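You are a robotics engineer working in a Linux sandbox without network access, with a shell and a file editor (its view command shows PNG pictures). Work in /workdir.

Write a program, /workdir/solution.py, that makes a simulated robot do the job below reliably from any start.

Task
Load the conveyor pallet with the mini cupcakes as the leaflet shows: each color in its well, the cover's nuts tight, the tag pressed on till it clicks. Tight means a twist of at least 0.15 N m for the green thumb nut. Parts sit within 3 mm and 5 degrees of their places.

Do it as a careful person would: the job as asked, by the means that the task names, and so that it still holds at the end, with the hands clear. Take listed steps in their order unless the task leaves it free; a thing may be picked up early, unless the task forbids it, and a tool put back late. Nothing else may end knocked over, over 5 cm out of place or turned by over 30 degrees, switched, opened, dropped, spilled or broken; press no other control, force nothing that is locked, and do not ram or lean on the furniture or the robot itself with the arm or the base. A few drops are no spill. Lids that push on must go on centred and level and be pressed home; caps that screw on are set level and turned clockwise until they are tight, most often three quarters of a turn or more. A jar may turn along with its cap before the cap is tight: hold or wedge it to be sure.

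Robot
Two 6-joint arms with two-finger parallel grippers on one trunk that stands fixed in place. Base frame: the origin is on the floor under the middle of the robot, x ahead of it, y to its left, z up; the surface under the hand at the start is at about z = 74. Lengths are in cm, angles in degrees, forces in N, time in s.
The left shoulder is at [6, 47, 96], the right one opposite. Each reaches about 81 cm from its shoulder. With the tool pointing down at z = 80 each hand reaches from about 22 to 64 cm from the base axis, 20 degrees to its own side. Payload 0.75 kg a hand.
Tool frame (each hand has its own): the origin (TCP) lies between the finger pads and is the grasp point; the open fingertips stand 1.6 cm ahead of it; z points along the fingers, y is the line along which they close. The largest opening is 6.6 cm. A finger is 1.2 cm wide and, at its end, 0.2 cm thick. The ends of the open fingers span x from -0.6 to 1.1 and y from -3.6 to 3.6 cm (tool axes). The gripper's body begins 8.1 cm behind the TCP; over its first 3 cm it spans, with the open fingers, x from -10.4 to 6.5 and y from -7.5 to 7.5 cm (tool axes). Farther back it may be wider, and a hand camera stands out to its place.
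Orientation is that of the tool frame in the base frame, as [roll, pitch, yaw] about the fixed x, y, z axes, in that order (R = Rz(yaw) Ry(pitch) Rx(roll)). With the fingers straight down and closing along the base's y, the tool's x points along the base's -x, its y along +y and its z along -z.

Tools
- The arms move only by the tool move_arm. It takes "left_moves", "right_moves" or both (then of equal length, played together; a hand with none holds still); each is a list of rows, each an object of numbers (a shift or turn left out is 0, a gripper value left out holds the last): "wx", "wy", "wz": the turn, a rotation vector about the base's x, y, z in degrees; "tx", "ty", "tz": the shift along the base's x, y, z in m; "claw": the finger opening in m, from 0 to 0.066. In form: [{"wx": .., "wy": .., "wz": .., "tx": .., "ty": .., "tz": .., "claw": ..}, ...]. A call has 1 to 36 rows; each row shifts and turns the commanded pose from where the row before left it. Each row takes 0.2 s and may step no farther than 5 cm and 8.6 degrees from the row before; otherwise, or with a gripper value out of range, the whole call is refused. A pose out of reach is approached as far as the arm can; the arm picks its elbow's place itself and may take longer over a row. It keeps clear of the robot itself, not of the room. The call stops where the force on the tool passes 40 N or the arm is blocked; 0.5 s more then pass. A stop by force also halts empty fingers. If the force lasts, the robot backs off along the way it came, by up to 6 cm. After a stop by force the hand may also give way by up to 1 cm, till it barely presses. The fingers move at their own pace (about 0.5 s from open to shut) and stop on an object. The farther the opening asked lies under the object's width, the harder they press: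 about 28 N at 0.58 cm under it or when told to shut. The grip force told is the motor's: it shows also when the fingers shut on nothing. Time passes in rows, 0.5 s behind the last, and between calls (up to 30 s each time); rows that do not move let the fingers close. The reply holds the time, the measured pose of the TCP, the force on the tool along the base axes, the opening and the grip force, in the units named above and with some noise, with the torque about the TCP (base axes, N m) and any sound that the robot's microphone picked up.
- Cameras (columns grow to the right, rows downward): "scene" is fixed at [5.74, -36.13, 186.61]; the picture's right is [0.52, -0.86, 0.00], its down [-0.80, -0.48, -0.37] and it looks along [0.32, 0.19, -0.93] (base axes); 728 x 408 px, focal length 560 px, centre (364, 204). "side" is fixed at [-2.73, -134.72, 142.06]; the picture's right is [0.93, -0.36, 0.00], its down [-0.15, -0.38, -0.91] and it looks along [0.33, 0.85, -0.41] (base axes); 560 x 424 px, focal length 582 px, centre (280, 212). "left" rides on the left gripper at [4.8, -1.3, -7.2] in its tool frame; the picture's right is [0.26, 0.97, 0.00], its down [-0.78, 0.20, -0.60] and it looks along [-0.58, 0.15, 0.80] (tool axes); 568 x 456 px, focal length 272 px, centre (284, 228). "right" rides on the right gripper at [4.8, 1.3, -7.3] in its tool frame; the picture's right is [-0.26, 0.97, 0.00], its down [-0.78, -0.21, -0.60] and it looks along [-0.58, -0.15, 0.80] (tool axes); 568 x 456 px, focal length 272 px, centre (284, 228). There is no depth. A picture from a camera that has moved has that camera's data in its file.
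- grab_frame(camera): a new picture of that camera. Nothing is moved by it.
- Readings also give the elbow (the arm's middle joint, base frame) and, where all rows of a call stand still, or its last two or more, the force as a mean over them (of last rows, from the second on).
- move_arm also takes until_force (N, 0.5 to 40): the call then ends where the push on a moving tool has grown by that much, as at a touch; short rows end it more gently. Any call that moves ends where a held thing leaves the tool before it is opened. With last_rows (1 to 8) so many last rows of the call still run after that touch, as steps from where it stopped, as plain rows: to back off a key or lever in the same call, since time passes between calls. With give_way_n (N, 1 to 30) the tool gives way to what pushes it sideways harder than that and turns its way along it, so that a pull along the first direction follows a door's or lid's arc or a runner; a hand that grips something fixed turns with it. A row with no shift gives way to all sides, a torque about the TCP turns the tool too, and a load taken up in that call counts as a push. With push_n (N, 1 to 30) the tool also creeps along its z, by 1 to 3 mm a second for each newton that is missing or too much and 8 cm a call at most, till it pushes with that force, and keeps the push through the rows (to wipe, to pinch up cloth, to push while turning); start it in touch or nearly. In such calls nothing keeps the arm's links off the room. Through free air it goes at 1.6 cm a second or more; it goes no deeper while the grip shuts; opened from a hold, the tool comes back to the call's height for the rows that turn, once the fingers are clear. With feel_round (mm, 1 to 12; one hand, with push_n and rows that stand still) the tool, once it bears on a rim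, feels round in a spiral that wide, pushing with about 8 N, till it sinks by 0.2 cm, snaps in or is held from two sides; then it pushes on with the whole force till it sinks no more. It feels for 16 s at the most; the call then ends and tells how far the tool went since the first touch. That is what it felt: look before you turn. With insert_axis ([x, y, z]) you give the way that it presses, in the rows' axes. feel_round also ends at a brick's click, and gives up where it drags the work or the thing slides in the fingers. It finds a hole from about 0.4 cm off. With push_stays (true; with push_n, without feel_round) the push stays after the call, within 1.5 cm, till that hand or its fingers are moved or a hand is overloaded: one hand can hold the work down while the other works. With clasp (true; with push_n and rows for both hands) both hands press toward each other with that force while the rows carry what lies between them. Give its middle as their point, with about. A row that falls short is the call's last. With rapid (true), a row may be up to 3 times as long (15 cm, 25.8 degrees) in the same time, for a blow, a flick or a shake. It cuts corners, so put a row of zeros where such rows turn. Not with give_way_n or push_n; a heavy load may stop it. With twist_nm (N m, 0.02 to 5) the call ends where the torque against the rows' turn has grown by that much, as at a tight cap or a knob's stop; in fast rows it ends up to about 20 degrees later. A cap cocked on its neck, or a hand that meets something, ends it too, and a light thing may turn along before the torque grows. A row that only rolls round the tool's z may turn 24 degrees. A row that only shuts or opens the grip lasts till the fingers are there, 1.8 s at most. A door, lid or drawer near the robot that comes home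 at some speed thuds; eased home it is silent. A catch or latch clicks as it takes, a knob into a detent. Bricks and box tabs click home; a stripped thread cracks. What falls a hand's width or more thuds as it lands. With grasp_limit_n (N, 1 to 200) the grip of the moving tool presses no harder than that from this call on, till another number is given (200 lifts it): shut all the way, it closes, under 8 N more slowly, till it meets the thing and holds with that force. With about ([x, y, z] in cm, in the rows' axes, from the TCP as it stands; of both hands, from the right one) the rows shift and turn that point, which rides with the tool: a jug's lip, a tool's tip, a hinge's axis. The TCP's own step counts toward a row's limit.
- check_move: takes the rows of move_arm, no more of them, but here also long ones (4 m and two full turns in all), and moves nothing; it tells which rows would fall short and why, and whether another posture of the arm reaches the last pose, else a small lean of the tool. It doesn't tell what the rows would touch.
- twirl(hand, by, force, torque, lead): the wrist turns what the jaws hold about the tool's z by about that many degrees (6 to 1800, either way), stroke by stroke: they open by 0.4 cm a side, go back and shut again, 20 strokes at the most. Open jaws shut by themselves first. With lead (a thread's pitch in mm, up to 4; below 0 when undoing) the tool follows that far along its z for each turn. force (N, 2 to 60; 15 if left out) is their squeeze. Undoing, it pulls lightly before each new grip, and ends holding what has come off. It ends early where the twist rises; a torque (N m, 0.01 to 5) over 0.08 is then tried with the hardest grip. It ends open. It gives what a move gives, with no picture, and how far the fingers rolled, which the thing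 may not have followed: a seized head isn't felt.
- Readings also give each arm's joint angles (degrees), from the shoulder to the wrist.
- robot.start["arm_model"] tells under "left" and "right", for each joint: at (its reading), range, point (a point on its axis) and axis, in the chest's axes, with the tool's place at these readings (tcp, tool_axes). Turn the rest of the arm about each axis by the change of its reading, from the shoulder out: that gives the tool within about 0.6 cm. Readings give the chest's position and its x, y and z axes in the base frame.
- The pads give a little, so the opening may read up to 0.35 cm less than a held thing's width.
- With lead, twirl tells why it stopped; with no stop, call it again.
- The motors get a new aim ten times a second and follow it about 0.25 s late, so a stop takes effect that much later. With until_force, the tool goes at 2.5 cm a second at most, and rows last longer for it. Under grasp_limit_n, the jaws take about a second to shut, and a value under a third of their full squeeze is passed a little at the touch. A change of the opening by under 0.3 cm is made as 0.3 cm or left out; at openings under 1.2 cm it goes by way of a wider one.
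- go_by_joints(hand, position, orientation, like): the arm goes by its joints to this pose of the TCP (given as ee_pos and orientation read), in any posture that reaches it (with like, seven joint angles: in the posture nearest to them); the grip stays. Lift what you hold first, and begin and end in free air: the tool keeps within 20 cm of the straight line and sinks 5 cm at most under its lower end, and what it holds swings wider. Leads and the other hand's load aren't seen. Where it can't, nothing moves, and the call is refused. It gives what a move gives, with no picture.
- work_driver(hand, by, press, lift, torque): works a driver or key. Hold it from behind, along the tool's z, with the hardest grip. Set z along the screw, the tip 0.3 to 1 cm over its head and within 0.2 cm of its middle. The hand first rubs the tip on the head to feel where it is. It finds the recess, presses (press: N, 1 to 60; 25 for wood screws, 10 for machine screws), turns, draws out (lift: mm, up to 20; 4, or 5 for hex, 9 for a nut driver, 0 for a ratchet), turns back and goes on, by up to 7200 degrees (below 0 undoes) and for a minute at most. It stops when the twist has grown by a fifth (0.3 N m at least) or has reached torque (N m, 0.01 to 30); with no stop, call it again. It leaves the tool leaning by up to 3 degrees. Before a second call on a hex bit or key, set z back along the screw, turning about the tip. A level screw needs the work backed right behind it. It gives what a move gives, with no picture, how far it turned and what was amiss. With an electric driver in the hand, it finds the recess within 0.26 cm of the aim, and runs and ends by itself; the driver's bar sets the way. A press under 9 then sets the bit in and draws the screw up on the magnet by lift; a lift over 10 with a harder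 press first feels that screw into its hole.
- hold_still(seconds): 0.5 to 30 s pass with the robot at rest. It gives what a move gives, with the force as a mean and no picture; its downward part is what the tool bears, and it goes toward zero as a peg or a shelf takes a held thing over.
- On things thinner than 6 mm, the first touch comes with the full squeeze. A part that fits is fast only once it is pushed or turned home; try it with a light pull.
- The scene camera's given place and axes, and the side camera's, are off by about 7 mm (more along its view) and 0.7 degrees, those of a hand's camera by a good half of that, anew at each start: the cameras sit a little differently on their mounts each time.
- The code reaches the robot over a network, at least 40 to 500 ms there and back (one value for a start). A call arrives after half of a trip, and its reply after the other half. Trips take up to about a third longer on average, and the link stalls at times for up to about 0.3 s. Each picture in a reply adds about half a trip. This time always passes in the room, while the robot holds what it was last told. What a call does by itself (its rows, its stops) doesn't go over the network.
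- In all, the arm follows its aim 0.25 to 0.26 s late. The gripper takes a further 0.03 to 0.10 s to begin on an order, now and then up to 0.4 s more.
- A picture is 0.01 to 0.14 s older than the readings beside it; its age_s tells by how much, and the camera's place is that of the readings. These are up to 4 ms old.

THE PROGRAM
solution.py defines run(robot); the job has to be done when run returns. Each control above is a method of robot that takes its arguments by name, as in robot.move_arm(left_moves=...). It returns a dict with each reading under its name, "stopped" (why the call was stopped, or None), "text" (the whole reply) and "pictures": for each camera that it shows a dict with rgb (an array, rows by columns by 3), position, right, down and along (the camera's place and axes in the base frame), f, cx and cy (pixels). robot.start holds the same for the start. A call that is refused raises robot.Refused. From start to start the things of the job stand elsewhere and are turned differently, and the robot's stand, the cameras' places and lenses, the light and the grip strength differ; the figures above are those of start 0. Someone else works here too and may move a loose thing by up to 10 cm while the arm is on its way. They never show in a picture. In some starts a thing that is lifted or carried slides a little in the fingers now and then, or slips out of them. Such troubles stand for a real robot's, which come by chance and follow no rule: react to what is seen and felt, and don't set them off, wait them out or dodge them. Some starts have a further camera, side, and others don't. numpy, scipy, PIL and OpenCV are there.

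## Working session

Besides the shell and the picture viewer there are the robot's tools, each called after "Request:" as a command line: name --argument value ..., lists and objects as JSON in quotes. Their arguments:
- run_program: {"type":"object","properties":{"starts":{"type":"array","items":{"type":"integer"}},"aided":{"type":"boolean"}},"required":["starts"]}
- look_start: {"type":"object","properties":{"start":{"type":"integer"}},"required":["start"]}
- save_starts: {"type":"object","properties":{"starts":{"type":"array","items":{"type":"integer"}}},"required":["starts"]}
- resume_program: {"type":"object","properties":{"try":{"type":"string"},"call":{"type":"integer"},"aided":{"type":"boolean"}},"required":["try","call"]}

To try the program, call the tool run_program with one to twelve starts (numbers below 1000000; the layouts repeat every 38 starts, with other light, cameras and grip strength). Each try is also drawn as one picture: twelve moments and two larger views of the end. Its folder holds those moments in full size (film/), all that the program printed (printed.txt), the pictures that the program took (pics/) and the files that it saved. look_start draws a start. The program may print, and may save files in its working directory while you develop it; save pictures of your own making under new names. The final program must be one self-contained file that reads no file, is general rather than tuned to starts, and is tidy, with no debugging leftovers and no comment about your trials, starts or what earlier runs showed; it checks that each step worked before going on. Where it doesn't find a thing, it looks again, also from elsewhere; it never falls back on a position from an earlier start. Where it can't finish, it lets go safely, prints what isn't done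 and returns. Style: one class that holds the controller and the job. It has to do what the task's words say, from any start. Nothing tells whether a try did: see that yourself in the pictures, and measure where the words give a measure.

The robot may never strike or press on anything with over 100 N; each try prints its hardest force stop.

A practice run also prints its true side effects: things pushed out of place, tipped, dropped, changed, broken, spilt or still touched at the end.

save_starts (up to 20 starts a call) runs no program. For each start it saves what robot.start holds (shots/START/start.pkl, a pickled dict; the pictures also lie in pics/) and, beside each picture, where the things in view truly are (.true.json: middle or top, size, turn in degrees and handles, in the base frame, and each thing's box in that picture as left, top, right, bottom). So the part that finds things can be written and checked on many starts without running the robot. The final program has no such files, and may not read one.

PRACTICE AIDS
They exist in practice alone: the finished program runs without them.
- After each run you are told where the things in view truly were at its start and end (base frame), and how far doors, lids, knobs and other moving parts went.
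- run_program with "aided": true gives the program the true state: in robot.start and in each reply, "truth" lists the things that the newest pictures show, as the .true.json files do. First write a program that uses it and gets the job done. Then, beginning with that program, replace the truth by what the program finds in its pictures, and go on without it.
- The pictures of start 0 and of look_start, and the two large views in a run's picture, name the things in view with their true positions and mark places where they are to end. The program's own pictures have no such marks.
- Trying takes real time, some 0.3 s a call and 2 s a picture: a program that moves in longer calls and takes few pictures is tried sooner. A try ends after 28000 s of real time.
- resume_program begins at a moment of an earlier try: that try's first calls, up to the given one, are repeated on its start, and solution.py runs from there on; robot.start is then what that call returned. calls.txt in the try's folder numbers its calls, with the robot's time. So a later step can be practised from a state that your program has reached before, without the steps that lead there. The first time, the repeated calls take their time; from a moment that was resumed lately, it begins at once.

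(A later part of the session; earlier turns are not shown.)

Request:
run_program --starts '[1001,1004,1008,1010,47,48,46,29]' --aided true

```text
start 1001: the program ran to its end; ended at 851 s after 469 calls; force stops 0; side effects: none; picture: runs/034_start1001/film.png
truly, at the start (base frame, cm): conveyor pallet middle [53.6, -13.1, 75.9], turned -85.0 degrees; nest plate middle [54.3, -50.3, 75.8], turned -8.0 degrees; pink mini cupcake middle [39.5, -25.3, 76.7], turned 94.0 degrees; white mini cupcake middle [35.0, 11.0, 76.7], turned -76.0 degrees; brown mini cupcake middle [34.7, -10.6, 76.7], turned -9.0 degrees; white mini cupcake middle [55.2, 8.2, 76.7], turned -152.0 degrees; brown mini cupcake middle [35.1, -1.5, 76.7], turned -81.0 degrees; pink mini cupcake middle [29.5, -26.7, 76.7], turned 2.0 degrees; clear cover middle [53.6, 24.1, 77.9], turned 2.0 degrees; green thumb nut middle [36.0, -18.9, 74.8], turned 12.0 degrees; green thumb nut middle [44.3, 9.1, 74.8], turned -153.0 degrees; orange tag middle [44.1, -36.7, 74.9], turned 169.0 degrees
truly, at the end (base frame, cm): conveyor pallet middle [46.4, -4.9, 75.9], turned -83.0 degrees; nest plate middle [46.3, -5.0, 77.8], turned 97.0 degrees; pink mini cupcake middle [43.8, -12.3, 77.9], turned 116.0 degrees; white mini cupcake middle [49.6, -4.4, 77.9], turned -145.0 degrees; brown mini cupcake middle [43.0, -5.4, 77.9], turned -16.0 degrees; white mini cupcake middle [42.1, 1.4, 77.9], turned -144.0 degrees; brown mini cupcake middle [50.6, -11.3, 77.9], turned -88.0 degrees; pink mini cupcake middle [48.9, 2.3, 77.9], turned -23.0 degrees; clear cover middle [46.3, -4.9, 80.5], turned -83.0 degrees; green thumb nut middle [36.0, -18.9, 74.8], turned 12.0 degrees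; green thumb nut middle [29.0, -3.5, 74.8], turned -168.0 degrees; orange tag middle [44.1, -36.7, 74.9], turned 169.0 degrees; cupcake pallet leaflet middle [78.2, -17.6, 87.3], turned -83.0 degrees
At 732 s: the cover isn't where it should be
At 762 s: the cover isn't where it should be
At 792 s: the cover isn't where it should be
At 823 s: the cover isn't where it should be
At 851 s: the cover isn't where it should be

start 1004: the program ran to its end; ended at 1032 s after 626 calls; force stops 0; side effects: none; picture: runs/034_start1004/film.png
truly, at the start (base frame, cm): conveyor pallet middle [53.0, -7.8, 75.9], turned -91.0 degrees; nest plate middle [64.4, -35.9, 75.8], turned -8.0 degrees; pink mini cupcake middle [39.1, -16.8, 76.7], turned -143.0 degrees; white mini cupcake middle [31.6, 11.4, 76.7], turned -175.0 degrees; brown mini cupcake middle [35.4, 1.1, 76.7], turned 15.0 degrees; white mini cupcake middle [37.1, -7.3, 76.7], turned 51.0 degrees; brown mini cupcake middle [51.6, 16.3, 76.7], turned -144.0 degrees; pink mini cupcake middle [31.1, -15.3, 76.7], turned -125.0 degrees; clear cover middle [40.0, 37.7, 77.9], turned -91.0 degrees; green thumb nut middle [65.4, 14.8, 74.8], turned -107.0 degrees; green thumb nut middle [64.5, 26.8, 74.8], turned -10.0 degrees; orange tag middle [41.8, 0.1, 74.9], turned 13.0 degrees
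truly, at the end (base frame, cm): conveyor pallet middle [44.5, -3.8, 75.9], turned -90.0 degrees; nest plate middle [44.5, -3.9, 77.8], turned 90.0 degrees; pink mini cupcake middle [48.1, 3.0, 77.9], turned -99.0 degrees; white mini cupcake middle [41.1, 3.0, 77.9], turned -158.0 degrees; brown mini cupcake middle [47.9, -10.6, 77.9], turned 0.0 degrees; white mini cupcake middle [47.8, -4.0, 77.9], turned 6.0 degrees; brown mini cupcake middle [41.1, -3.8, 77.9], turned -143.0 degrees; pink mini cupcake middle [41.1, -10.6, 77.9], turned -124.0 degrees; clear cover middle [44.5, -3.8, 80.5], turned -90.0 degrees; green thumb nut middle [65.4, 14.8, 74.8], turned -107.0 degrees; green thumb nut middle [64.5, 26.8, 74.8], turned -10.0 degrees; orange tag middle [30.6, 2.8, 74.9], turned 2.0 degrees; cupcake pallet leaflet middle [79.4, -1.5, 87.3], turned -90.0 degrees

start 1008: the program ran to its end; ended at 581 s after 371 calls; force stops 0; side effects: none; picture: runs/034_start1008/film.png
truly, at the start (base frame, cm): conveyor pallet middle [46.5, -8.5, 75.9], turned -90.0 degrees; nest plate middle [38.9, -51.2, 75.8], turned 51.0 degrees; pink mini cupcake middle [58.1, -30.0, 76.7], turned -138.0 degrees; white mini cupcake middle [42.9, 13.8, 76.7], turned 77.0 degrees; brown mini cupcake middle [31.7, 1.0, 76.7], turned -1.0 degrees; white mini cupcake middle [30.0, -11.7, 76.7], turned 63.0 degrees; brown mini cupcake middle [27.2, 12.3, 76.7], turned -91.0 degrees; pink mini cupcake middle [26.0, -22.2, 76.7], turned 170.0 degrees; clear cover middle [51.5, 31.6, 77.9], turned -19.0 degrees; green thumb nut middle [57.6, -1.2, 74.8], turned -2.0 degrees; green thumb nut middle [60.5, 10.2, 74.8], turned -95.0 degrees; orange tag middle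 [32.6, -21.6, 74.9], turned 22.0 degrees
truly, at the end (base frame, cm): conveyor pallet middle [43.8, -7.3, 75.9], turned -88.0 degrees; nest plate middle [43.8, -7.2, 77.8], turned 92.0 degrees; pink mini cupcake middle [46.9, -0.3, 77.9], turned -106.0 degrees; white mini cupcake middle [40.1, -0.4, 77.9], turned 80.0 degrees; brown mini cupcake middle [40.4, -7.3, 77.9], turned -29.0 degrees; white mini cupcake middle [47.3, -7.1, 77.9], turned 35.0 degrees; brown mini cupcake middle [47.2, -14.1, 77.9], turned -135.0 degrees; pink mini cupcake middle [40.7, -14.1, 77.9], turned 172.0 degrees; clear cover middle [43.9, -7.2, 80.5], turned -88.0 degrees; green thumb nut middle [24.1, -4.3, 74.8], turned 132.0 degrees; green thumb nut middle [60.5, 10.2, 74.8], turned -95.0 degrees; orange tag middle [32.6, -21.6, 74.9], turned 22.0 degrees; cupcake pallet leaflet middle [74.8, -6.0, 87.3], turned -94.0 degrees
At 465 s: the cover isn't where it should be
At 494 s: the cover isn't where it should be
At 523 s: the cover isn't where it should be
At 552 s: the cover isn't where it should be
At 581 s: the cover isn't where it should be

start 1010: the program ran to its end; ended at 877 s after 495 calls; force stops 0; side effects: none; picture: runs/034_start1010/film.png
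truly, at the start (base frame, cm): conveyor pallet middle [52.9, -4.4, 75.9], turned -96.0 degrees; nest plate middle [45.1, -40.9, 75.8], turned -23.0 degrees; pink mini cupcake middle [29.6, -13.5, 76.7], turned 16.0 degrees; white mini cupcake middle [33.9, 16.5, 76.7], turned -143.0 degrees; brown mini cupcake middle [33.0, 0.7, 76.7], turned -1.0 degrees; white mini cupcake middle [38.5, -9.4, 76.7], turned 63.0 degrees; brown mini cupcake middle [37.1, 7.9, 76.7], turned -43.0 degrees; pink mini cupcake middle [38.6, -17.3, 76.7], turned 84.0 degrees; clear cover middle [57.3, 32.1, 77.9], turned 12.0 degrees; green thumb nut middle [42.3, 16.7, 74.8], turned -74.0 degrees; green thumb nut middle [55.0, 16.5, 74.8], turned -175.0 degrees; orange tag middle [33.1, -20.5, 74.9], turned 7.0 degrees
truly, at the end (base frame, cm): conveyor pallet middle [42.7, -2.9, 75.9], turned -95.0 degrees; nest plate middle [42.7, -2.9, 77.8], turned 84.0 degrees; pink mini cupcake middle [46.7, 3.6, 77.9], turned 57.0 degrees; white mini cupcake middle [39.9, 4.2, 77.9], turned -148.0 degrees; brown mini cupcake middle [45.5, -10.1, 77.9], turned -22.0 degrees; white mini cupcake middle [45.9, -3.2, 77.9], turned 32.0 degrees; brown mini cupcake middle [39.1, -2.6, 77.9], turned -114.0 degrees; pink mini cupcake middle [38.7, -9.3, 77.9], turned 78.0 degrees; clear cover middle [42.7, -2.9, 80.5], turned -95.0 degrees; green thumb nut middle [42.3, 16.7, 74.8], turned -74.0 degrees; green thumb nut middle [55.0, 16.5, 74.8], turned -175.0 degrees; orange tag middle [37.5, -25.3, 74.9], turned -8.0 degrees; cupcake pallet leaflet middle [78.6, -6.7, 87.3], turned -81.0 degrees
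At 77 s: the brown cupcake isn't where it should be
At 672 s: the left hand doesn't get to its place
At 773 s: the cover isn't where it should be
At 799 s: the cover isn't where it should be
At 824 s: the cover isn't where it should be
At 849 s: the cover isn't where it should be
At 877 s: the cover isn't where it should be

start 47: the program ran to its end; ended at 1097 s after 634 calls; force stops 0; side effects: none; picture: runs/034_start47/film.png
truly, at the start (base frame, cm): conveyor pallet middle [49.7, -7.8, 75.9], turned -94.0 degrees; nest plate middle [48.0, -44.2, 75.8], turned 13.0 degrees; pink mini cupcake middle [27.1, -27.2, 76.7], turned 177.0 degrees; white mini cupcake middle [30.8, 12.9, 76.7], turned -68.0 degrees; brown mini cupcake middle [33.2, -4.8, 76.7], turned -1.0 degrees; white mini cupcake middle [35.5, -11.6, 76.7], turned 24.0 degrees; brown mini cupcake middle [28.5, 2.6, 76.7], turned -38.0 degrees; pink mini cupcake middle [26.8, -20.1, 76.7], turned -85.0 degrees; clear cover middle [39.0, 33.7, 77.9], turned 157.0 degrees; green thumb nut middle [28.2, -13.9, 74.8], turned -113.0 degrees; green thumb nut middle [47.2, 14.5, 74.8], turned -149.0 degrees; orange tag middle [41.5, -30.1, 74.9], turned 151.0 degrees
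truly, at the end (base frame, cm): conveyor pallet middle [41.2, -5.0, 75.9], turned -94.0 degrees; nest plate middle [41.1, -4.9, 77.8], turned 86.0 degrees; pink mini cupcake middle [45.1, 1.6, 77.9], turned -172.0 degrees; white mini cupcake middle [38.3, 2.3, 77.9], turned -56.0 degrees; brown mini cupcake middle [37.8, -4.8, 77.9], turned -34.0 degrees; white mini cupcake middle [44.5, -5.2, 77.9], turned 4.0 degrees; brown mini cupcake middle [44.0, -12.1, 77.9], turned -57.0 degrees; pink mini cupcake middle [37.4, -11.4, 77.9], turned -104.0 degrees; clear cover middle [40.7, -4.8, 81.8], turned 85.0 degrees; green thumb nut middle [28.2, -13.9, 74.8], turned -113.0 degrees; green thumb nut middle [47.2, 14.5, 74.8], turned -149.0 degrees; orange tag middle [41.5, -30.1, 74.9], turned 151.0 degrees
At 565 s: the cover doesn't go on
At 674 s: the cover doesn't go on
At 898 s: the cover has slid down in the fingers
At 970 s: can't find the cover
At 1012 s: can't find the cover
At 1055 s: can't find the cover
At 1097 s: can't find the cover

start 48: the program ran to its end; ended at 1265 s after 713 calls; force stops 0; side effects: none; picture: runs/034_start48/film.png
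truly, at the start (base frame, cm): conveyor pallet middle [46.5, -8.5, 75.9], turned -90.0 degrees; nest plate middle [45.6, -45.4, 75.8], turned 177.0 degrees; pink mini cupcake middle [32.5, -18.5, 76.7], turned 85.0 degrees; white mini cupcake middle [23.5, 7.1, 76.7], turned -101.0 degrees; brown mini cupcake middle [58.1, -31.2, 76.7], turned -133.0 degrees; white mini cupcake middle [31.2, -8.3, 76.7], turned -30.0 degrees; brown mini cupcake middle [31.1, 6.5, 76.7], turned -50.0 degrees; pink mini cupcake middle [24.4, -22.5, 76.7], turned -27.0 degrees; clear cover middle [43.3, 31.3, 77.9], turned 96.0 degrees; green thumb nut middle [23.2, -11.4, 74.8], turned 92.0 degrees; green thumb nut middle [41.4, 11.3, 74.8], turned -37.0 degrees; orange tag middle [39.3, -29.6, 74.9], turned 121.0 degrees; cupcake pallet leaflet middle [71.4, -1.6, 87.3], turned -102.0 degrees
truly, at the end (base frame, cm): conveyor pallet middle [45.1, -6.7, 75.9], turned -87.0 degrees; nest plate middle [45.2, -6.7, 77.8], turned -87.0 degrees; pink mini cupcake middle [42.2, -13.6, 77.9], turned 89.0 degrees; white mini cupcake middle [41.4, -0.3, 77.9], turned 144.0 degrees; brown mini cupcake middle [48.8, -13.3, 77.9], turned -100.0 degrees; white mini cupcake middle [48.5, -6.5, 77.9], turned -72.0 degrees; brown mini cupcake middle [41.9, -7.0, 77.9], turned -76.0 degrees; pink mini cupcake middle [48.2, 0.2, 77.9], turned -114.0 degrees; clear cover middle [45.1, -6.7, 80.5], turned 93.0 degrees; green thumb nut middle [23.2, -11.4, 74.8], turned 92.0 degrees; green thumb nut middle [32.2, 16.6, 74.8], turned -45.0 degrees; orange tag middle [39.3, -29.6, 74.9], turned 121.0 degrees; cupcake pallet leaflet middle [71.4, -1.6, 87.3], turned -102.0 degrees
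At 185 s: the pallet isn't where it should be
At 718 s: the cover doesn't go on
At 1005 s: the cover isn't where it should be

start 46: the program ran to its end; ended at 665 s after 428 calls; force stops 0; side effects: none; picture: runs/034_start46/film.png
truly, at the start (base frame, cm): conveyor pallet middle [51.0, -3.6, 75.9], turned -94.0 degrees; nest plate middle [49.4, -40.2, 75.8], turned 11.0 degrees; pink mini cupcake middle [53.5, -25.5, 76.7], turned -37.0 degrees; white mini cupcake middle [29.4, 15.7, 76.7], turned -109.0 degrees; brown mini cupcake middle [37.5, -3.7, 76.7], turned -18.0 degrees; white mini cupcake middle [31.9, -13.6, 76.7], turned -121.0 degrees; brown mini cupcake middle [37.1, 3.9, 76.7], turned -60.0 degrees; pink mini cupcake middle [36.9, -24.4, 76.7], turned 99.0 degrees; clear cover middle [45.2, 40.3, 77.9], turned 153.0 degrees; green thumb nut middle [44.7, 22.6, 74.8], turned 92.0 degrees; green thumb nut middle [30.8, 3.9, 74.8], turned 77.0 degrees; orange tag middle [62.0, -24.3, 74.9], turned 96.0 degrees
truly, at the end (base frame, cm): conveyor pallet middle [45.4, -3.6, 75.9], turned -95.0 degrees; nest plate middle [45.3, -3.7, 77.8], turned 85.0 degrees; pink mini cupcake middle [41.3, -10.2, 77.9], turned -27.0 degrees; white mini cupcake middle [42.5, 3.4, 77.9], turned -100.0 degrees; brown mini cupcake middle [48.2, -10.6, 77.9], turned -38.0 degrees; white mini cupcake middle [48.7, -3.8, 77.9], turned 173.0 degrees; brown mini cupcake middle [42.0, -3.4, 77.9], turned -96.0 degrees; pink mini cupcake middle [49.3, 2.8, 77.9], turned 138.0 degrees; clear cover middle [45.3, -3.6, 80.5], turned 85.0 degrees; green thumb nut middle [44.7, 22.6, 74.8], turned 92.0 degrees; green thumb nut middle [30.8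, 3.9, 74.8], turned 77.0 degrees; orange tag middle [62.0, -24.3, 74.9], turned 96.0 degrees; cupcake pallet leaflet middle [76.2, -6.3, 87.3], turned -90.0 degrees
At 460 s: stopped in row 4 (left hand): the held thing left the tool; the commanded pose is now the measured one
At 550 s: stopped in row 6 (left hand): the held thing left the tool; the commanded pose is now the measured one
At 579 s: the cover isn't where it should be
At 607 s: the cover isn't where it should be
At 636 s: the cover isn't where it should be
At 664 s: the cover isn't where it should be

start 29: the program ran to its end; ended at 970 s after 598 calls; force stops 0; side effects: none; picture: runs/034_start29/film.png
truly, at the start (base frame, cm): conveyor pallet middle [46.5, -9.9, 75.9], turned -89.0 degrees; nest plate middle [50.7, -50.2, 75.8], turned 175.0 degrees; pink mini cupcake middle [40.1, -34.1, 76.7], turned 71.0 degrees; white mini cupcake middle [33.5, 6.0, 76.7], turned -43.0 degrees; brown mini cupcake middle [31.8, -9.6, 76.7], turned -3.0 degrees; white mini cupcake middle [32.9, -19.0, 76.7], turned 54.0 degrees; brown mini cupcake middle [30.3, -1.9, 76.7], turned -52.0 degrees; pink mini cupcake middle [32.1, -34.4, 76.7], turned 126.0 degrees; clear cover middle [45.7, 20.5, 77.9], turned 10.0 degrees; green thumb nut middle [24.1, -6.3, 74.8], turned -93.0 degrees; green thumb nut middle [60.6, 1.0, 74.8], turned 161.0 degrees; orange tag middle [23.2, -12.3, 74.9], turned -82.0 degrees
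truly, at the end (base frame, cm): conveyor pallet middle [44.9, -6.6, 75.9], turned -86.0 degrees; nest plate middle [45.0, -6.6, 77.8], turned -86.0 degrees; pink mini cupcake middle [47.9, 0.3, 77.9], turned 90.0 degrees; white mini cupcake middle [41.1, 0.0, 77.9], turned -43.0 degrees; brown mini cupcake middle [48.7, -13.3, 77.9], turned 53.0 degrees; white mini cupcake middle [48.3, -6.4, 77.9], turned 14.0 degrees; brown mini cupcake middle [41.6, -6.7, 77.9], turned -78.0 degrees; pink mini cupcake middle [42.1, -13.5, 77.9], turned 145.0 degrees; clear cover middle [45.0, -6.7, 80.5], turned -86.0 degrees; green thumb nut middle [24.1, -6.3, 74.8], turned -93.0 degrees; green thumb nut middle [23.7, 18.5, 74.8], turned 86.0 degrees; orange tag middle [23.2, -12.3, 74.9], turned -82.0 degrees; cupcake pallet leaflet middle [75.6, -14.0, 87.3], turned -91.0 degrees
At 313 s: the brown cupcake isn't where it should be
At 859 s: the cover isn't where it should be
At 888 s: the cover isn't where it should be
At 915 s: the cover isn't where it should be
At 943 s: the cover isn't where it should be
At 970 s: the cover isn't where it should be
```

```bash
cd /workdir && ls && wc -l src/*.py && diff <(cat src/*.py) sol_032.py
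```

```text
a.png
a1.py
a10.py
a2.py
a3.py
a4.py
a5.py
a6.py
a7.py
a8.py
a9.py
an.py
b1.py
b2.py
c1.py
c2.py
c3.py
c4.py
c5.py
c6.py
c7.py
cb.py
cb2.py
co.py
cupev.py
d1.py
d2.py
d3.py
d4.py
d5.py
d6.py
dall.sh
dry.py
dryrun
e0.py
e1.py
e10.py
e2.py
e3.py
e4.py
e5.py
e6.py
e7.py
e8.py
e9.py
ed.py
exp_base.py
exp_head.py
ff.py
fits.pkl
fitstand.py
kin.py
labsrc.py
leaflets.pkl
lg.sh
lib0.py
mk.sh
mont.py
np2.py
np3.py
np_.py
nutt.py
nw.py
nw2.py
oviews.pkl
p.py
p1.py
pics
plot.py
pv.py
refit.py
rolls.sh
runs
shots
sol_032.py
solution.py
src
src_027
src_030
src_031
st.py
start0
t.py
t1.py
tools.py
v
v.py
views.pkl
wd.py
zoom.py
zz.py
   41 src/10_head.py
  174 src/20_geom.py
   77 src/30_vision.py
  127 src/40_parts.py
   95 src/45_fit.py
   73 src/47_find.py
  126 src/48_room.py
  292 src/50_core.py
   95 src/55_survey.py
  297 src/60_skills.py
  219 src/70_job.py
    4 src/90_run.py
 1620 total
1430c1430
<         if ear_height(hand) > 0.6 * top:
---
>         if ear_height(hand) > 0.45:
```

```bash
cd /workdir && cat src/10_head.py src/20_geom.py src/50_core.py src/55_survey.py
```

```text
"""Loads the conveyor pallet with mini cupcakes, as its leaflet shows.

One Kalman filter holds the errors of the arms and cameras and the poses of all things; every picture corrects it by
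fitting the parts' edges. The pallet is first drawn to where the hands reach its studs. Then come the leaflet's steps:
nest, two rows of cupcakes, cover, thumb nuts, tag. Each is checked; after a mishap the robot looks anew and redoes it.

Lengths are in cm and angles in radians unless a name says otherwise. A pose is a 4 x 4 matrix.
"""
from itertools import combinations
from types import SimpleNamespace

import cv2
import numpy as np
from scipy.spatial.transform import Rotation

inv, norm, rad = np.linalg.inv, np.linalg.norm, np.radians

TABLE = 74.0
STAND = (16.2, 84.2)              # x and z of the edge of the robot's own stand
BULK = [(x, y, z) for x, y in ((1.8, 6.2), (1.8, -6.2), (-1.8, 6.2), (-1.8, -6.2)) for z in (-5, -11)] + [
    (5, 0, -8.7), (5, 0, -12.7), (0, 1.4, 1.6), (0, -1.4, 1.6)]      # what an arm keeps clear of it, in the tool's axes
HANDS = ("left", "right")
SIDE = {"left": 1.0, "right": -1.0}
SHOULDER = {hand: np.array([6.0, 47.0 * SIDE[hand], 96.0]) for hand in HANDS}
OTHER = dict(zip(HANDS, HANDS[::-1]))
UPPER_ARM, FOREARM, HAND_LENGTH = np.array([6.0, 0.0, 30.0]), 30.0, 20.0
REACH = 59.6                      # shoulder to wrist, with the elbow still a little bent
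EASY_REACH = 58.0                 # and with it bent enough for fine moves
OPEN = 6.6
DOWN = np.diag([-1.0, 1.0, -1.0])
UP = np.array([0.0, 0.0, 1.0])

DRIFT = np.array([0.06, 0.06, 0.08, 0.15, 0.15, 0.12])     # degrees that a joint's error wanders with the posture
SAG = rad([0.0, 0.145, 0.135, 1.0, 0.75, 0.0])             # per N m of the arm's own weight
FRICTION = rad([0.27, 0.25, 0.29, 0.06, 0.13, 0.21])
LOAD_FRICTION = rad([0.0, 0.05, 0.02, 0.0, 0.0, 0.0])

SLACK_HELD = np.r_[0.3, 0.3, 0.3, rad([4.0, 4.0, 3.0])]    # how far a thing may have shifted unnoticed
SLACK_SLID = np.r_[0.3, 0.3, 1.0, rad([4.0, 4.0, 3.0])]
SLACK_RESTING = np.r_[0.6, 0.6, 0.0, rad([0.0, 0.0, 3.0])]
SLACK_FALLEN = np.r_[0.8, 0.8, 0.8, rad([5.0, 5.0, 4.0])]

# ---------------------------------------------------------------- geometry

def rot(vector):
    return cv2.Rodrigues(np.asarray(vector, float))[0]


def rot_z(angle):
    return rot([0.0, 0.0, angle])


def rot_vector(matrix):
    return Rotation.from_matrix(matrix[:3, :3]).as_rotvec()


def frame(place=(0, 0, 0), turn=np.eye(3)):
    pose = np.eye(4)
    pose[:3, :3], pose[:3, 3] = turn, place
    return pose


def upright(place, yaw=0.0):
    return frame(place, rot_z(yaw))


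def yaw_of(pose):
    return np.arctan2(pose[1, 0], pose[0, 0])


def wrap(angle, period=2 * np.pi):
    return (angle + period / 2) % period - period / 2


def apply(pose, points):
    return np.asarray(points, float) @ pose[:3, :3].T + pose[:3, 3]


def raised(pose, by):
    return frame(UP * by) @ pose


def backed(pose, by):
    return pose @ frame(-UP * by)


def nudge(step):
    return frame(step[:3], rot(step[3:]))


def twists(pose):
    """Maps a small step in the pose's own axes to a twist about the base frame's origin."""
    turn = pose[:3, :3]
    return np.block([[turn, np.cross(pose[:3, 3], turn.T).T], [np.zeros((3, 3)), turn]])


def tool_pose(place, heading, lean=0.0):
    """Fingers down, the camera behind them as seen along the heading, the tips leaning ahead."""
    return frame(place, rot_z(heading) @ rot([0.0, -lean, 0.0]) @ DOWN)


def bearing(hand, place):
    offset = np.asarray(place)[:2] - SHOULDER[hand][:2]
    return np.arctan2(offset[1], offset[0])


def away(hand, pose):
    return norm(pose[:2, 3] - SHOULDER[hand][:2])


def nearest_hand(pose):
    return min(HANDS, key=lambda hand: away(hand, pose))


def lean_for(hand, pose):
    """Roughly the degrees by which the hand has to lean to reach there."""
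    return np.degrees(np.arcsin(np.clip((away(hand, pose) - 57.5) / HAND_LENGTH, 0, 1)))


# ---------------------------------------------------------------- kinematics

def forward(hand, joints):
    """The tool's pose, and each joint's axis and a point on it."""
    pose, axes, points = frame(SHOULDER[hand]), [], []
    links = (0 * UP, UPPER_ARM, 0 * UP, FOREARM * UP, 0 * UP, HAND_LENGTH * UP)
    for angle, axis, link in zip(joints, (2, 1, 1, 2, 1, 2), links):
        axes.append(pose[:3, axis])
        points.append(pose[:3, 3])
        pose = pose @ frame(turn=rot(angle * np.eye(3)[axis])) @ frame(link)
    return pose, np.array(axes), np.array(points)


def wrist_of(pose):
    return pose[:3, 3] - HAND_LENGTH * pose[:3, 2]


def inverse(hand, pose):
    offset = wrist_of(pose) - SHOULDER[hand]
    upper, crook = norm(UPPER_ARM), np.arctan2(UPPER_ARM[0], UPPER_ARM[2])
    bend = np.arccos(np.clip((offset @ offset - upper ** 2 - FOREARM ** 2) / (2 * upper * FOREARM), -1, 1))
    swing = np.arctan2(offset[1], offset[0])
    lift = (np.arctan2(norm(offset[:2]), offset[2]) - crook
            - np.arctan2(FOREARM * np.sin(bend), upper + FOREARM * np.cos(bend)))
    rest = (rot_z(swing) @ rot([0.0, lift + bend + crook, 0.0])).T @ pose[:3, :3]
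    return np.array([swing, lift, bend + crook, np.arctan2(rest[1, 2], rest[0, 2]),
                     np.arccos(np.clip(rest[2, 2], -1, 1)), np.arctan2(rest[2, 1], -rest[2, 0])])


def reachable(hand, pose, spare=0.0):
    if not 22 < norm(wrist_of(pose) - SHOULDER[hand]) < REACH - spare:
        return False
    joints = np.degrees(inverse(hand, pose))
    return joints[1] < 68.3 and abs(joints[3]) < 100 and 12 < joints[4] < 120 and abs(joints[5]) < 165


def jacobian(hand, joints):
    """The TCP's shift and turn for each joint."""
    pose, axes, points = forward(hand, joints)
    return np.vstack([np.cross(axes, pose[:3, 3] - points).T, axes.T])


def pose_error(goal, pose):
    return np.r_[goal[:3, 3] - pose[:3, 3], rot_vector(goal[:3, :3] @ pose[:3, :3].T)]


def row_of(step):
    return dict(zip(("tx", "ty", "tz", "wx", "wy", "wz"), np.r_[step[:3] / 100, np.degrees(step[3:])].tolist()))


def gravity_torques(hand, joints):
    """Rough torques of the arm's own weight on its joints, in N m."""
    pose, axes, points = forward(hand, joints)
    masses = (((points[1] + points[2]) / 2, 2), ((points[2] + points[4]) / 2, 4),
              (0.55 * points[4] + 0.45 * pose[:3, 3], 6))
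    torques = np.zeros(6)
    for centre, count in masses:
        torques[:count] += (axes[:count] * np.cross(centre - points[:count], -0.09 * UP)).sum(1)
    return torques


def read_joints(hand, reply):
    """The joint angles, refined by the finer reading of the tool's pose."""
    mirror = -SIDE[hand]
    joints = rad(np.delete(reply[hand + "_joint angles"], 2)) * [mirror, 1, 1, mirror, 1, mirror]
    read = frame(reply[hand + "_ee_pos"],
                 Rotation.from_euler("xyz", reply[hand + "_orientation"], degrees=True).as_matrix())
    weight = 1 / np.r_[[0.01] * 3, [0.0006] * 3]
    rows = np.vstack([weight[:, None] * jacobian(hand, joints), np.eye(6) / 0.0006])
    wanted = np.r_[weight * pose_error(read, forward(hand, joints)[0]), np.zeros(6)]
    return joints + np.linalg.lstsq(rows, wanted, rcond=None)[0]


def path_between(hand, start, goal, step):
    """Poses from start to goal, eased at both ends; the hand turns the way that its wrist can."""
    def angles(pose):
        heading, pitch, roll = Rotation.from_matrix(pose[:3, :3] @ DOWN).as_euler("ZYX")
        swing = bearing(hand, wrist_of(pose))
        return np.array([swing + wrap(heading - swing), pitch, roll])
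    first, turn = angles(start), angles(goal) - angles(start)
    shift = goal[:3, 3] - start[:3, 3]
    count = int(np.ceil(1.25 * max(norm(shift) / step, norm(turn) / rad(2.0 * step + 0.5), 0.1)))
    pace = np.minimum(np.minimum(np.arange(count) + 1, count - np.arange(count)), max(1, count // 5))
    nearest = min(26, *(norm((wrist_of(pose) - SHOULDER[hand])[:2]) for pose in (start, goal)))
    poses = []
    for part in np.cumsum(pace) / pace.sum():
        pose = frame(start[:3, 3] + part * shift,
                     Rotation.from_euler("ZYX", first + part * turn).as_matrix() @ DOWN)
        offset = wrist_of(pose) - SHOULDER[hand]
        radius = np.clip(norm(offset[:2]), nearest, np.sqrt((REACH + 0.4) ** 2 - offset[2] ** 2))
        pose[:2, 3] += offset[:2] * (radius / norm(offset[:2]) - 1)
        poses.append(pose)
    return poses


PARKED = {hand: tool_pose([1, 19.5 * SIDE[hand], 100], rad(-100) * SIDE[hand]) for hand in HANDS}

# ---------------------------------------------------------------- the controller and the job

class PalletLoader:
    """Keeps one estimate of the arms' errors and of where all things are, and does the job with it."""

    def __init__(self, robot):
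        self.robot, self.reply = robot, robot.start
        self.state, self.doubt = np.zeros(0), np.zeros((0, 0))
        self.arms, self.cameras = {}, {}
        for hand in HANDS:
            joints = read_joints(hand, robot.start)
            tool = forward(hand, joints)[0]
            errors = self.add_state(rad(np.r_[DRIFT, [2.0] * 6, 0, 0.1, 0.15, 0.6, 0.6, 0, 0, 0, 0, 0.3, 0.3, 0]))
            self.arms[hand] = SimpleNamespace(joints=joints, command=tool, errors=errors, lag=np.zeros(6),
                                              push=0.0, parked=False,
                                              fingers=self.add_thing("fingers", np.eye(4), [0.03] * 3 + [0] * 3, hand))
            self.cameras[hand] = self.add_thing("camera", inv(tool) @ self.camera_pose(robot.start["pictures"][hand]),
                                                np.r_[0.3, 0.3, 0.5, rad([0.5] * 3)], hand)
        for name in set(robot.start["pictures"]) - set(HANDS):
            self.cameras[name] = self.add_thing("camera", self.camera_pose(robot.start["pictures"][name]),
                                                np.r_[0.7, 0.7, 1.2, rad([0.8] * 3)])
        self.pallet, self.leaflet = (self.add_thing(kind, None, np.zeros(6)) for kind in ("pallet", "leaflet"))
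        self.load = [self.add_thing(seat.kind, None, np.zeros(6), seat=seat) for step in STEPS for seat in step]
        self.nest, self.cover = (part for part in self.load if not part.colour)
        self.parts = [self.nest, self.pallet, self.leaflet, self.cover] + [part for part in self.load if part.colour]
        self.table = self.workplace = self.taken_from = self.hold = None
        self.clicked = False

    # ------------------------------------------------------------ the estimate

    @staticmethod
    def camera_pose(picture):
        axes = np.stack([picture["right"], picture["down"], picture["along"]], 1)
        return frame(picture["position"], Rotation.from_matrix(axes).as_matrix())

    @property
    def things(self):
        """The parts whose places are known."""
        return [part for part in self.parts if part.base is not None]

    def add_state(self, spread):
        at = slice(len(self.state), len(self.state) + len(spread))
        self.state, self.doubt = np.pad(self.state, (0, len(spread))), np.pad(self.doubt, (0, len(spread)))
        self.doubt[at, at] = np.diag(np.square(spread))
        return at

    def add_thing(self, kind, base, spread, parent=None, seat=None):
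        return SimpleNamespace(at=self.add_state(spread), kind=kind, parent=parent, base=base,
                               seat=seat, colour=seat and seat.colour, done=False, tried=[])

    def joint_errors(self, hand, joints):
        """How a joint's true angle hangs on the arm's errors: drift, offset, sag and play."""
        torques = gravity_torques(hand, joints)
        return np.hstack([np.eye(6), np.eye(6), np.diag(torques), np.diag(np.tanh(torques / 0.05))])

    def locate(self, what):
        """The pose of a hand's tool or of a thing, and its twist for each number of the state."""
        slope = np.zeros((6, len(self.state)))
        if what is None:
            return np.eye(4), slope
        if isinstance(what, str):
            arm = self.arms[what]
            errors = self.joint_errors(what, arm.joints)
            pose, axes, points = forward(what, arm.joints + errors @ self.state[arm.errors])
            slope[:, arm.errors] = np.vstack([np.cross(points, axes).T, axes.T]) @ errors
            return pose, slope
        pose, slope = self.locate(what.parent)
        pose = pose @ what.base @ nudge(self.state[what.at])
        slope[:, what.at] = twists(pose)
        return pose, slope

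    def pose(self, what):
        return self.locate(what)[0]

    def relation(self, thing, other):
        """The thing's pose in the other's axes, and its step in its own axes for each number of the state."""
        (pose, slope), (other_pose, other_slope) = self.locate(thing), self.locate(other)
        return inv(other_pose) @ pose, inv(twists(pose)) @ (slope - other_slope)

    def attach(self, thing, parent, spread, base=None):
        """From now on the thing rides with the parent: where it is, or anew at the given base."""
        change = np.eye(len(self.state))
        thing.base, change[thing.at] = self.relation(thing, parent) if base is None else (base, 0)
        self.doubt = change @ self.doubt @ change.T
        thing.parent = parent
        self.state[thing.at] = 0
        self.loosen(thing, spread)

    def loosen(self, thing, spread):
        self.doubt[thing.at, thing.at] += np.diag(np.square(spread))

    def take_readings(self, reply):
        self.reply = reply
        self.clicked |= any(sound in str(reply.get("heard")) for sound in ("snap", "click"))
        for hand, arm in self.arms.items():
            joints = read_joints(hand, reply)
            kept = np.exp(-norm(joints - arm.joints) / rad(40))
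            arm.joints = joints
            drift = slice(arm.errors.start, arm.errors.start + 6)
            self.state[drift] *= kept
            self.doubt[drift] *= kept
            self.doubt[:, drift] *= kept
            self.doubt[drift, drift] += (1 - kept ** 2) * np.diag(rad(DRIFT) ** 2)
        return reply

    def opening(self, hand):
        return self.reply[hand + "_grip_width"]

    # ------------------------------------------------------------ looking

    def grab(self, camera):
        return self.robot.grab_frame(camera=camera)["pictures"][camera]

    def look(self, camera, *things):
        """Corrects the estimate by a new picture, and tells for each thing whether it was seen."""
        picture = self.grab(camera)
        return [self.observe(camera, picture, thing) for thing in things]

    def blind_spots(self, camera, picture):
        if camera in HANDS:
            return finger_mask(picture, self.relation(self.cameras[camera], camera)[0], self.opening(camera))
        return np.zeros(picture["rgb"].shape[:2], np.uint8)

    def observe(self, camera, picture, thing):
        lens = self.cameras[camera]
        mask, eye_pose = self.blind_spots(camera, picture), self.pose(lens)
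        others = [(other.kind, inv(self.pose(other))) for other in self.things if other is not thing]

        def hidden(points, pixels, pose):
            if thing.kind == "fingers":
                return np.zeros(len(points), bool)
            return (mask[tuple(pixels.round().astype(int).T[::-1])] > 0) | obscured(
                thing, apply(eye_pose @ pose, points), eye_pose[:3, 3], others)

        pose, _, doubt = self.sighting(thing, lens)
        fit = fit_edges(picture, thing, pose, doubt, hidden)
        for slack in (SLACK_HELD, SLACK_SLID) if thing.parent in HANDS else (SLACK_RESTING,):
            if fit is None or fit.part > 0.8 and fit.surprise < 20:
                break
            moved = fit_edges(picture, thing, pose, doubt + np.diag(slack ** 2), hidden)
            to_beat = max(0.7, fit.part + (0.1 if fit.surprise < 20 else -0.02))
            if moved and moved.part > to_beat and moved.surprise < 20:
                self.loosen(thing, slack)
                fit = moved
                break
        if fit is None or fit.length < 25:
            return None
        if fit.part < 0.6 or fit.surprise > 25:
            return False
        self.correct(thing, lens, fit.pose, fit.info, fit.pull)
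        return True

    def sighting(self, thing, lens):
        """The thing's relation to a camera, and the covariance of that pose in one picture."""
        pose, slope = self.relation(thing, lens)
        shake = inv(twists(pose)) * np.r_[[0.01] * 3, rad([0.03] * 3)]
        return pose, slope, slope @ self.doubt @ slope.T + shake @ shake.T

    def correct(self, thing, lens, seen, info, pull):
        """Takes in a measurement of the thing's pose in the camera's axes, given as normal equations at seen."""
        before = self.state.copy()
        for _ in range(3):
            pose, slope, doubt = self.sighting(thing, lens)
            gain = self.doubt @ slope.T @ inv(np.eye(6) + info @ doubt)
            self.state = before + gain @ (pull - info @ (own_step(seen, pose) + slope @ (before - self.state)))
        self.doubt -= gain @ info @ slope @ self.doubt
        self.doubt = (self.doubt + self.doubt.T) / 2

    # ------------------------------------------------------------ moving

    def joints_for(self, hand, pose):
        """The joint readings at which the tool truly has this pose."""
        joints = inverse(hand, pose)
        return joints - self.joint_errors(hand, joints) @ self.state[self.arms[hand].errors]

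    def play(self, rows, **options):
        """Plays rows for one hand or both. A stop that wasn't asked for ends the step that is under way."""
        for first in range(0, max(map(len, rows.values())), 36):
            moves = {hand + "_moves": own[first:first + 36] for hand, own in rows.items()}
            reply = self.take_readings(self.robot.move_arm(**moves, **options))
            if reply["stopped"]:
                for hand in rows:
                    self.arms[hand].command = forward(hand, self.arms[hand].joints)[0]
                if "twist_nm" not in options or "torque" not in reply["stopped"]:
                    raise RuntimeError(reply["stopped"])
        return reply

    def lead(self, hand, joints, way):
        """How far the command has to be ahead of each joint, for its load and for its friction on the given way."""
        torques = gravity_torques(hand, joints) + self.arms[hand].push * jacobian(hand, joints)[2] / 100
        return self.arms[hand].lag - SAG * torques + way * (FRICTION + LOAD_FRICTION * np.abs(torques))

    def follow(self, paths, free=False, **options):
        """Moves each hand along its path. A joint's command leads it by its friction and lets it rest at the end;
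        in free air the lead is corrected by where the joint ends."""
        steps, ends = {}, {}
        for hand, poses in paths.items():
            arm = self.arms[hand]
            aim, way, commands = arm.joints.copy(), np.zeros(6), []
            shift = arm.joints - self.joints_for(hand, self.pose(hand))
            for pose in poses:
                joints = self.joints_for(hand, pose) + shift
                due = np.abs(joints - aim) > rad(0.03)
                way[due], aim[due] = np.sign(joints - aim)[due], joints[due]
                commands.append(aim + self.lead(hand, aim, way))
            commands += [commands[-1]] * 2 + [aim + self.lead(hand, aim, 0.0)]
            commands = [arm.command] + [forward(hand, joints)[0] for joints in commands]
            steps[hand] = np.array([pose_error(*pair) for pair in zip(commands[1:], commands)])
            arm.command, arm.parked, ends[hand] = commands[-1], False, (aim, np.abs(way))
        counts = np.ceil(np.max([np.maximum(norm(own[:, :3], axis=1) / 4.9, norm(own[:, 3:], axis=1) / rad(8.5))
                                 for own in steps.values()], 0).clip(1)).astype(int)
        reply = self.play({hand: [row_of(step) for step in np.repeat(own / counts[:, None], counts, 0)]
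                           for hand, own in steps.items()}, **options)
        for hand, (aim, moved) in ends.items():
            self.arms[hand].lag += 0.35 * free * moved * np.clip(aim - self.arms[hand].joints, -0.006, 0.006)
        return reply

    def move(self, hand, *goals, step=3.0, free=True, **options):
        poses = [self.pose(hand)]
        for goal in goals:
            poses += path_between(hand, poses[-1], goal, step)
        return self.follow({hand: poses[1:]}, free, **options)

    def settle(self, hand, goal, within, tries=3):
        for _ in range(tries):
            error = pose_error(goal, self.pose(hand))
            if norm(error[:3]) < within and norm(error[3:]) < within / 12:
                break
            self.move(hand, goal, step=1.0)
        if norm(pose_error(goal, self.pose(hand))[:3]) > 0.9:
            raise RuntimeError(f"the {hand} hand doesn't get to its place")

    def resume_control(self, hand):
        """In free air, gives the arm an outright command for where it is, so that later rows add to a known one."""
        arm = self.arms[hand]
        arm.command = forward(hand, arm.joints + self.lead(hand, arm.joints, 0.0))[0]
        self.take_readings(self.robot.go_by_joints(
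            hand=hand, position=arm.command[:3, 3].tolist(), like=list(self.reply[hand + "_joint angles"]),
            orientation=Rotation.from_matrix(arm.command[:3, :3]).as_euler("xyz", degrees=True).tolist()))

    def grip(self, hand, width, **options):
        """Opens or shuts the fingers, and waits till they are there or stand."""
        self.play({hand: [{"claw": width / 100}]}, **options)
        before = width
        for _ in range(5):
            if abs(self.opening(hand) - before) > 0.15:
                before = self.opening(hand)
                self.play({hand: [{}]})

    def held_by(self, hand):
        return next((thing for thing in self.things if thing.parent == hand), None)

    def obstacles(self, *without):
        return [(thing.kind, self.pose(thing)) for thing in self.things
                if thing.parent not in HANDS and thing not in without]

    def in_way_of(self, hand):
        return self.obstacles() + [("hand", self.pose(OTHER[hand]))]

    def travel(self, hand, goal):
        """Goes to the goal, up, over and down, as low as is clear of everything."""
        start, held = self.pose(hand), self.held_by(hand)
        points, obstacles = hand_points(self.opening(hand)), self.in_way_of(hand)
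        if held:
            points = np.vstack([points, apply(self.relation(held, hand)[0], footprint(held.kind))])
        for height in np.arange(min(start[2, 3], goal[2, 3]), 112, 1.5):
            over = [raised(pose, max(0, height - pose[2, 3])) for pose in (start, goal)]
            if gaps(over[:1] + path_between(hand, *over, 2.0), points, obstacles).min() > (2.8 if held else 1.5):
                stops = [pose for pose, end in zip(over, (start, goal)) if pose[2, 3] > end[2, 3]]
                return self.move(hand, *stops, goal, step=2.5 if held else 4.0)
        raise RuntimeError(f"the {hand} hand has no clear way")

    def park(self, *hands):
        """Takes the hands back over the robot's own stand, out of the cameras' and each other's way."""
        for hand in hands:
            if not self.arms[hand].parked:
                self.travel(hand, PARKED[hand])
                self.arms[hand].parked = True

    def aim_camera(self, hand, target, distance, least_lean=0, roll=0, swings=(0, -25, 25, -50, 50)):
        """Goes to a free pose from which the hand's camera has the target so far away, clear of the fingers.
        Tells whether there is one."""
        ray = self.relation(self.cameras[hand], hand)[0] @ [*(distance * np.array([0, -0.4, 0.92])), 1]
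        for lean in range(least_lean, 66, 4):
            for swing in swings:
                turn = tool_pose((0, 0, 0), bearing(hand, target) + rad(swing), rad(lean))[:3, :3] @ rot_z(rad(roll))
                pose = frame(target - turn @ ray[:3], turn)
                if reachable(hand, pose, 0.3) and gaps([pose], hand_points(OPEN), self.in_way_of(hand)).min() > 3:
                    self.travel(hand, pose)
                    return True
        return False

    # ------------------------------------------------------------ finding the parts

    def over_pallet(self, part, pose):
        return part.seat is not None and self.pallet.base is not None and distance_to(
            SOLIDS["pallet"][:1], apply(inv(self.pose(self.pallet)), [[*pose[:2, 3], TABLE + 0.5]]))[0] < 0

    def spot(self, part, camera, picture, poses):
        """Confirms the part where it was, or else finds it anew at one of the poses. Tells whether it is seen."""
        lens = self.cameras[camera]
        twins = [self.pose(other) for other in self.things if other is not part and name_of(other) == name_of(part)]
        poses = [pose for pose in poses if all(norm((pose - twin)[:2, 3]) > 2 for twin in twins)]
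        if part.base is not None and any(norm((pose - self.pose(part))[:2, 3]) < 1.5 for pose in poses):
            if self.observe(camera, picture, part):
                return True
        for pose in poses:
            kept, high = (self.state.copy(), self.doubt.copy(), part.base), self.over_pallet(part, pose)
            self.attach(part, None, np.r_[5, 5, 0.01, rad([0.1, 0.1, 10])] + high * SLACK_FALLEN, pose)
            seen = self.relation(part, lens)[0]
            ray = np.r_[inv(seen)[:3, 3] / norm(seen[:3, 3]), 0, 0, 0]
            info = (np.diag([1, 1, 1, 0, 0, 130]) - np.outer(ray, ray)) / 0.4 ** 2
            if high:
                part.base = pose @ frame(ray[:3] / ray[2] * 1.5)
                seen = self.relation(part, lens)[0]
            self.correct(part, lens, seen, info, np.zeros(6))
            if self.observe(camera, picture, part):
                return True
            self.state, self.doubt, part.base = kept
        return False

    def search(self, camera, parts, on_pallet=False):
        """Looks for the parts on the table, or on the pallet too, and gives those that the picture doesn't show."""
        picture, unseen = self.grab(camera), []
        mask, lens = self.blind_spots(camera, picture), self.cameras[camera]
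        for part in self.parts:
            if part in parts:
                find = find_by_colour if part.colour else find_by_outline
                if not self.spot(part, camera, picture, find(picture, self.pose(lens), mask, part)):
                    unseen.append(part)
            bare = not part.colour and part.parent is None and not (on_pallet and part is self.pallet)
            if part.base is not None and (bare or part is self.cover):
                cover_up(mask, picture, self.relation(part, lens)[0], SOLIDS[part.kind])
        return unseen

    def recheck(self, part):
        """Looks closely at a part that was left on the pallet, and forgets its place if it isn't there."""
        hand = nearest_hand(self.pose(part))
        self.grip(hand, OPEN)
        for lean in (10, 30):
            if self.aim_camera(hand, self.pose(part)[:3, 3], 24, lean) and self.look(hand, *self.marks(), part)[-1]:
                break
        else:
            part.parent = part.base = None
        self.park(hand)

    def survey(self):
        """Finds all that isn't seated: with the fixed cameras, and then with the hands' own."""
        self.park(*HANDS)
        for part in self.load:
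            if part.parent and not part.done:
                self.recheck(part)
        unseen = [part for part in self.parts if part.parent is None]
        for camera in sorted(set(self.cameras) - set(HANDS)):
            unseen = unseen and self.search(camera, unseen)
        for hand in HANDS:
            for x, y in ((33, 12), (52, 8), (52, 32), (35, 40)):
                if unseen and self.aim_camera(hand, np.array([x, y * SIDE[hand], TABLE]), 34, 10):
                    unseen = self.search(hand, unseen)
            if unseen and self.pallet.base is not None and self.aim_camera(hand, self.pose(self.pallet)[:3, 3], 30, 5):
                unseen = self.search(hand, unseen, on_pallet=True)
            self.park(hand)
        lost = [name_of(part) for part in self.parts if part.base is None and part is not self.leaflet]
        if lost:
            raise RuntimeError("can't find the " + ", the ".join(lost))
        if self.table is None:
            known = np.vstack([apply(pose, footprint(kind)) for kind, pose in self.obstacles()])
            self.table = known[:, :2].min(0), known[:, :2].max(0)

    def calibrate(self, hand):
        """Shows the pallet to the hand's camera from several sides, and the fingertips before it.
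        That tells the errors of the arm and of the camera."""
        target = min(apply(self.pose(self.pallet), [(9, -2, PALLET_TOP), (-9, -2, PALLET_TOP)]),
                     key=lambda place: norm(place - SHOULDER[hand]))
        views = ((34, 15, 0), (27, 10, 65), (27, 10, -65), (27, 35, 0), (22, -5, 0))
        self.park(OTHER[hand])
        self.grip(hand, OPEN)
        seen = [self.look(hand, self.pallet, self.arms[hand].fingers)[0]
                for view in views if self.aim_camera(hand, target, *view)]
        if seen.count(True) < 3:
            raise RuntimeError(f"the {hand} camera doesn't find the pallet")

    def expect(self, hand, *things):
        for thing, seen in zip(things, self.look(hand, *things)):
            if not seen:
                raise RuntimeError(f"the {name_of(thing)} isn't where it should be")
```

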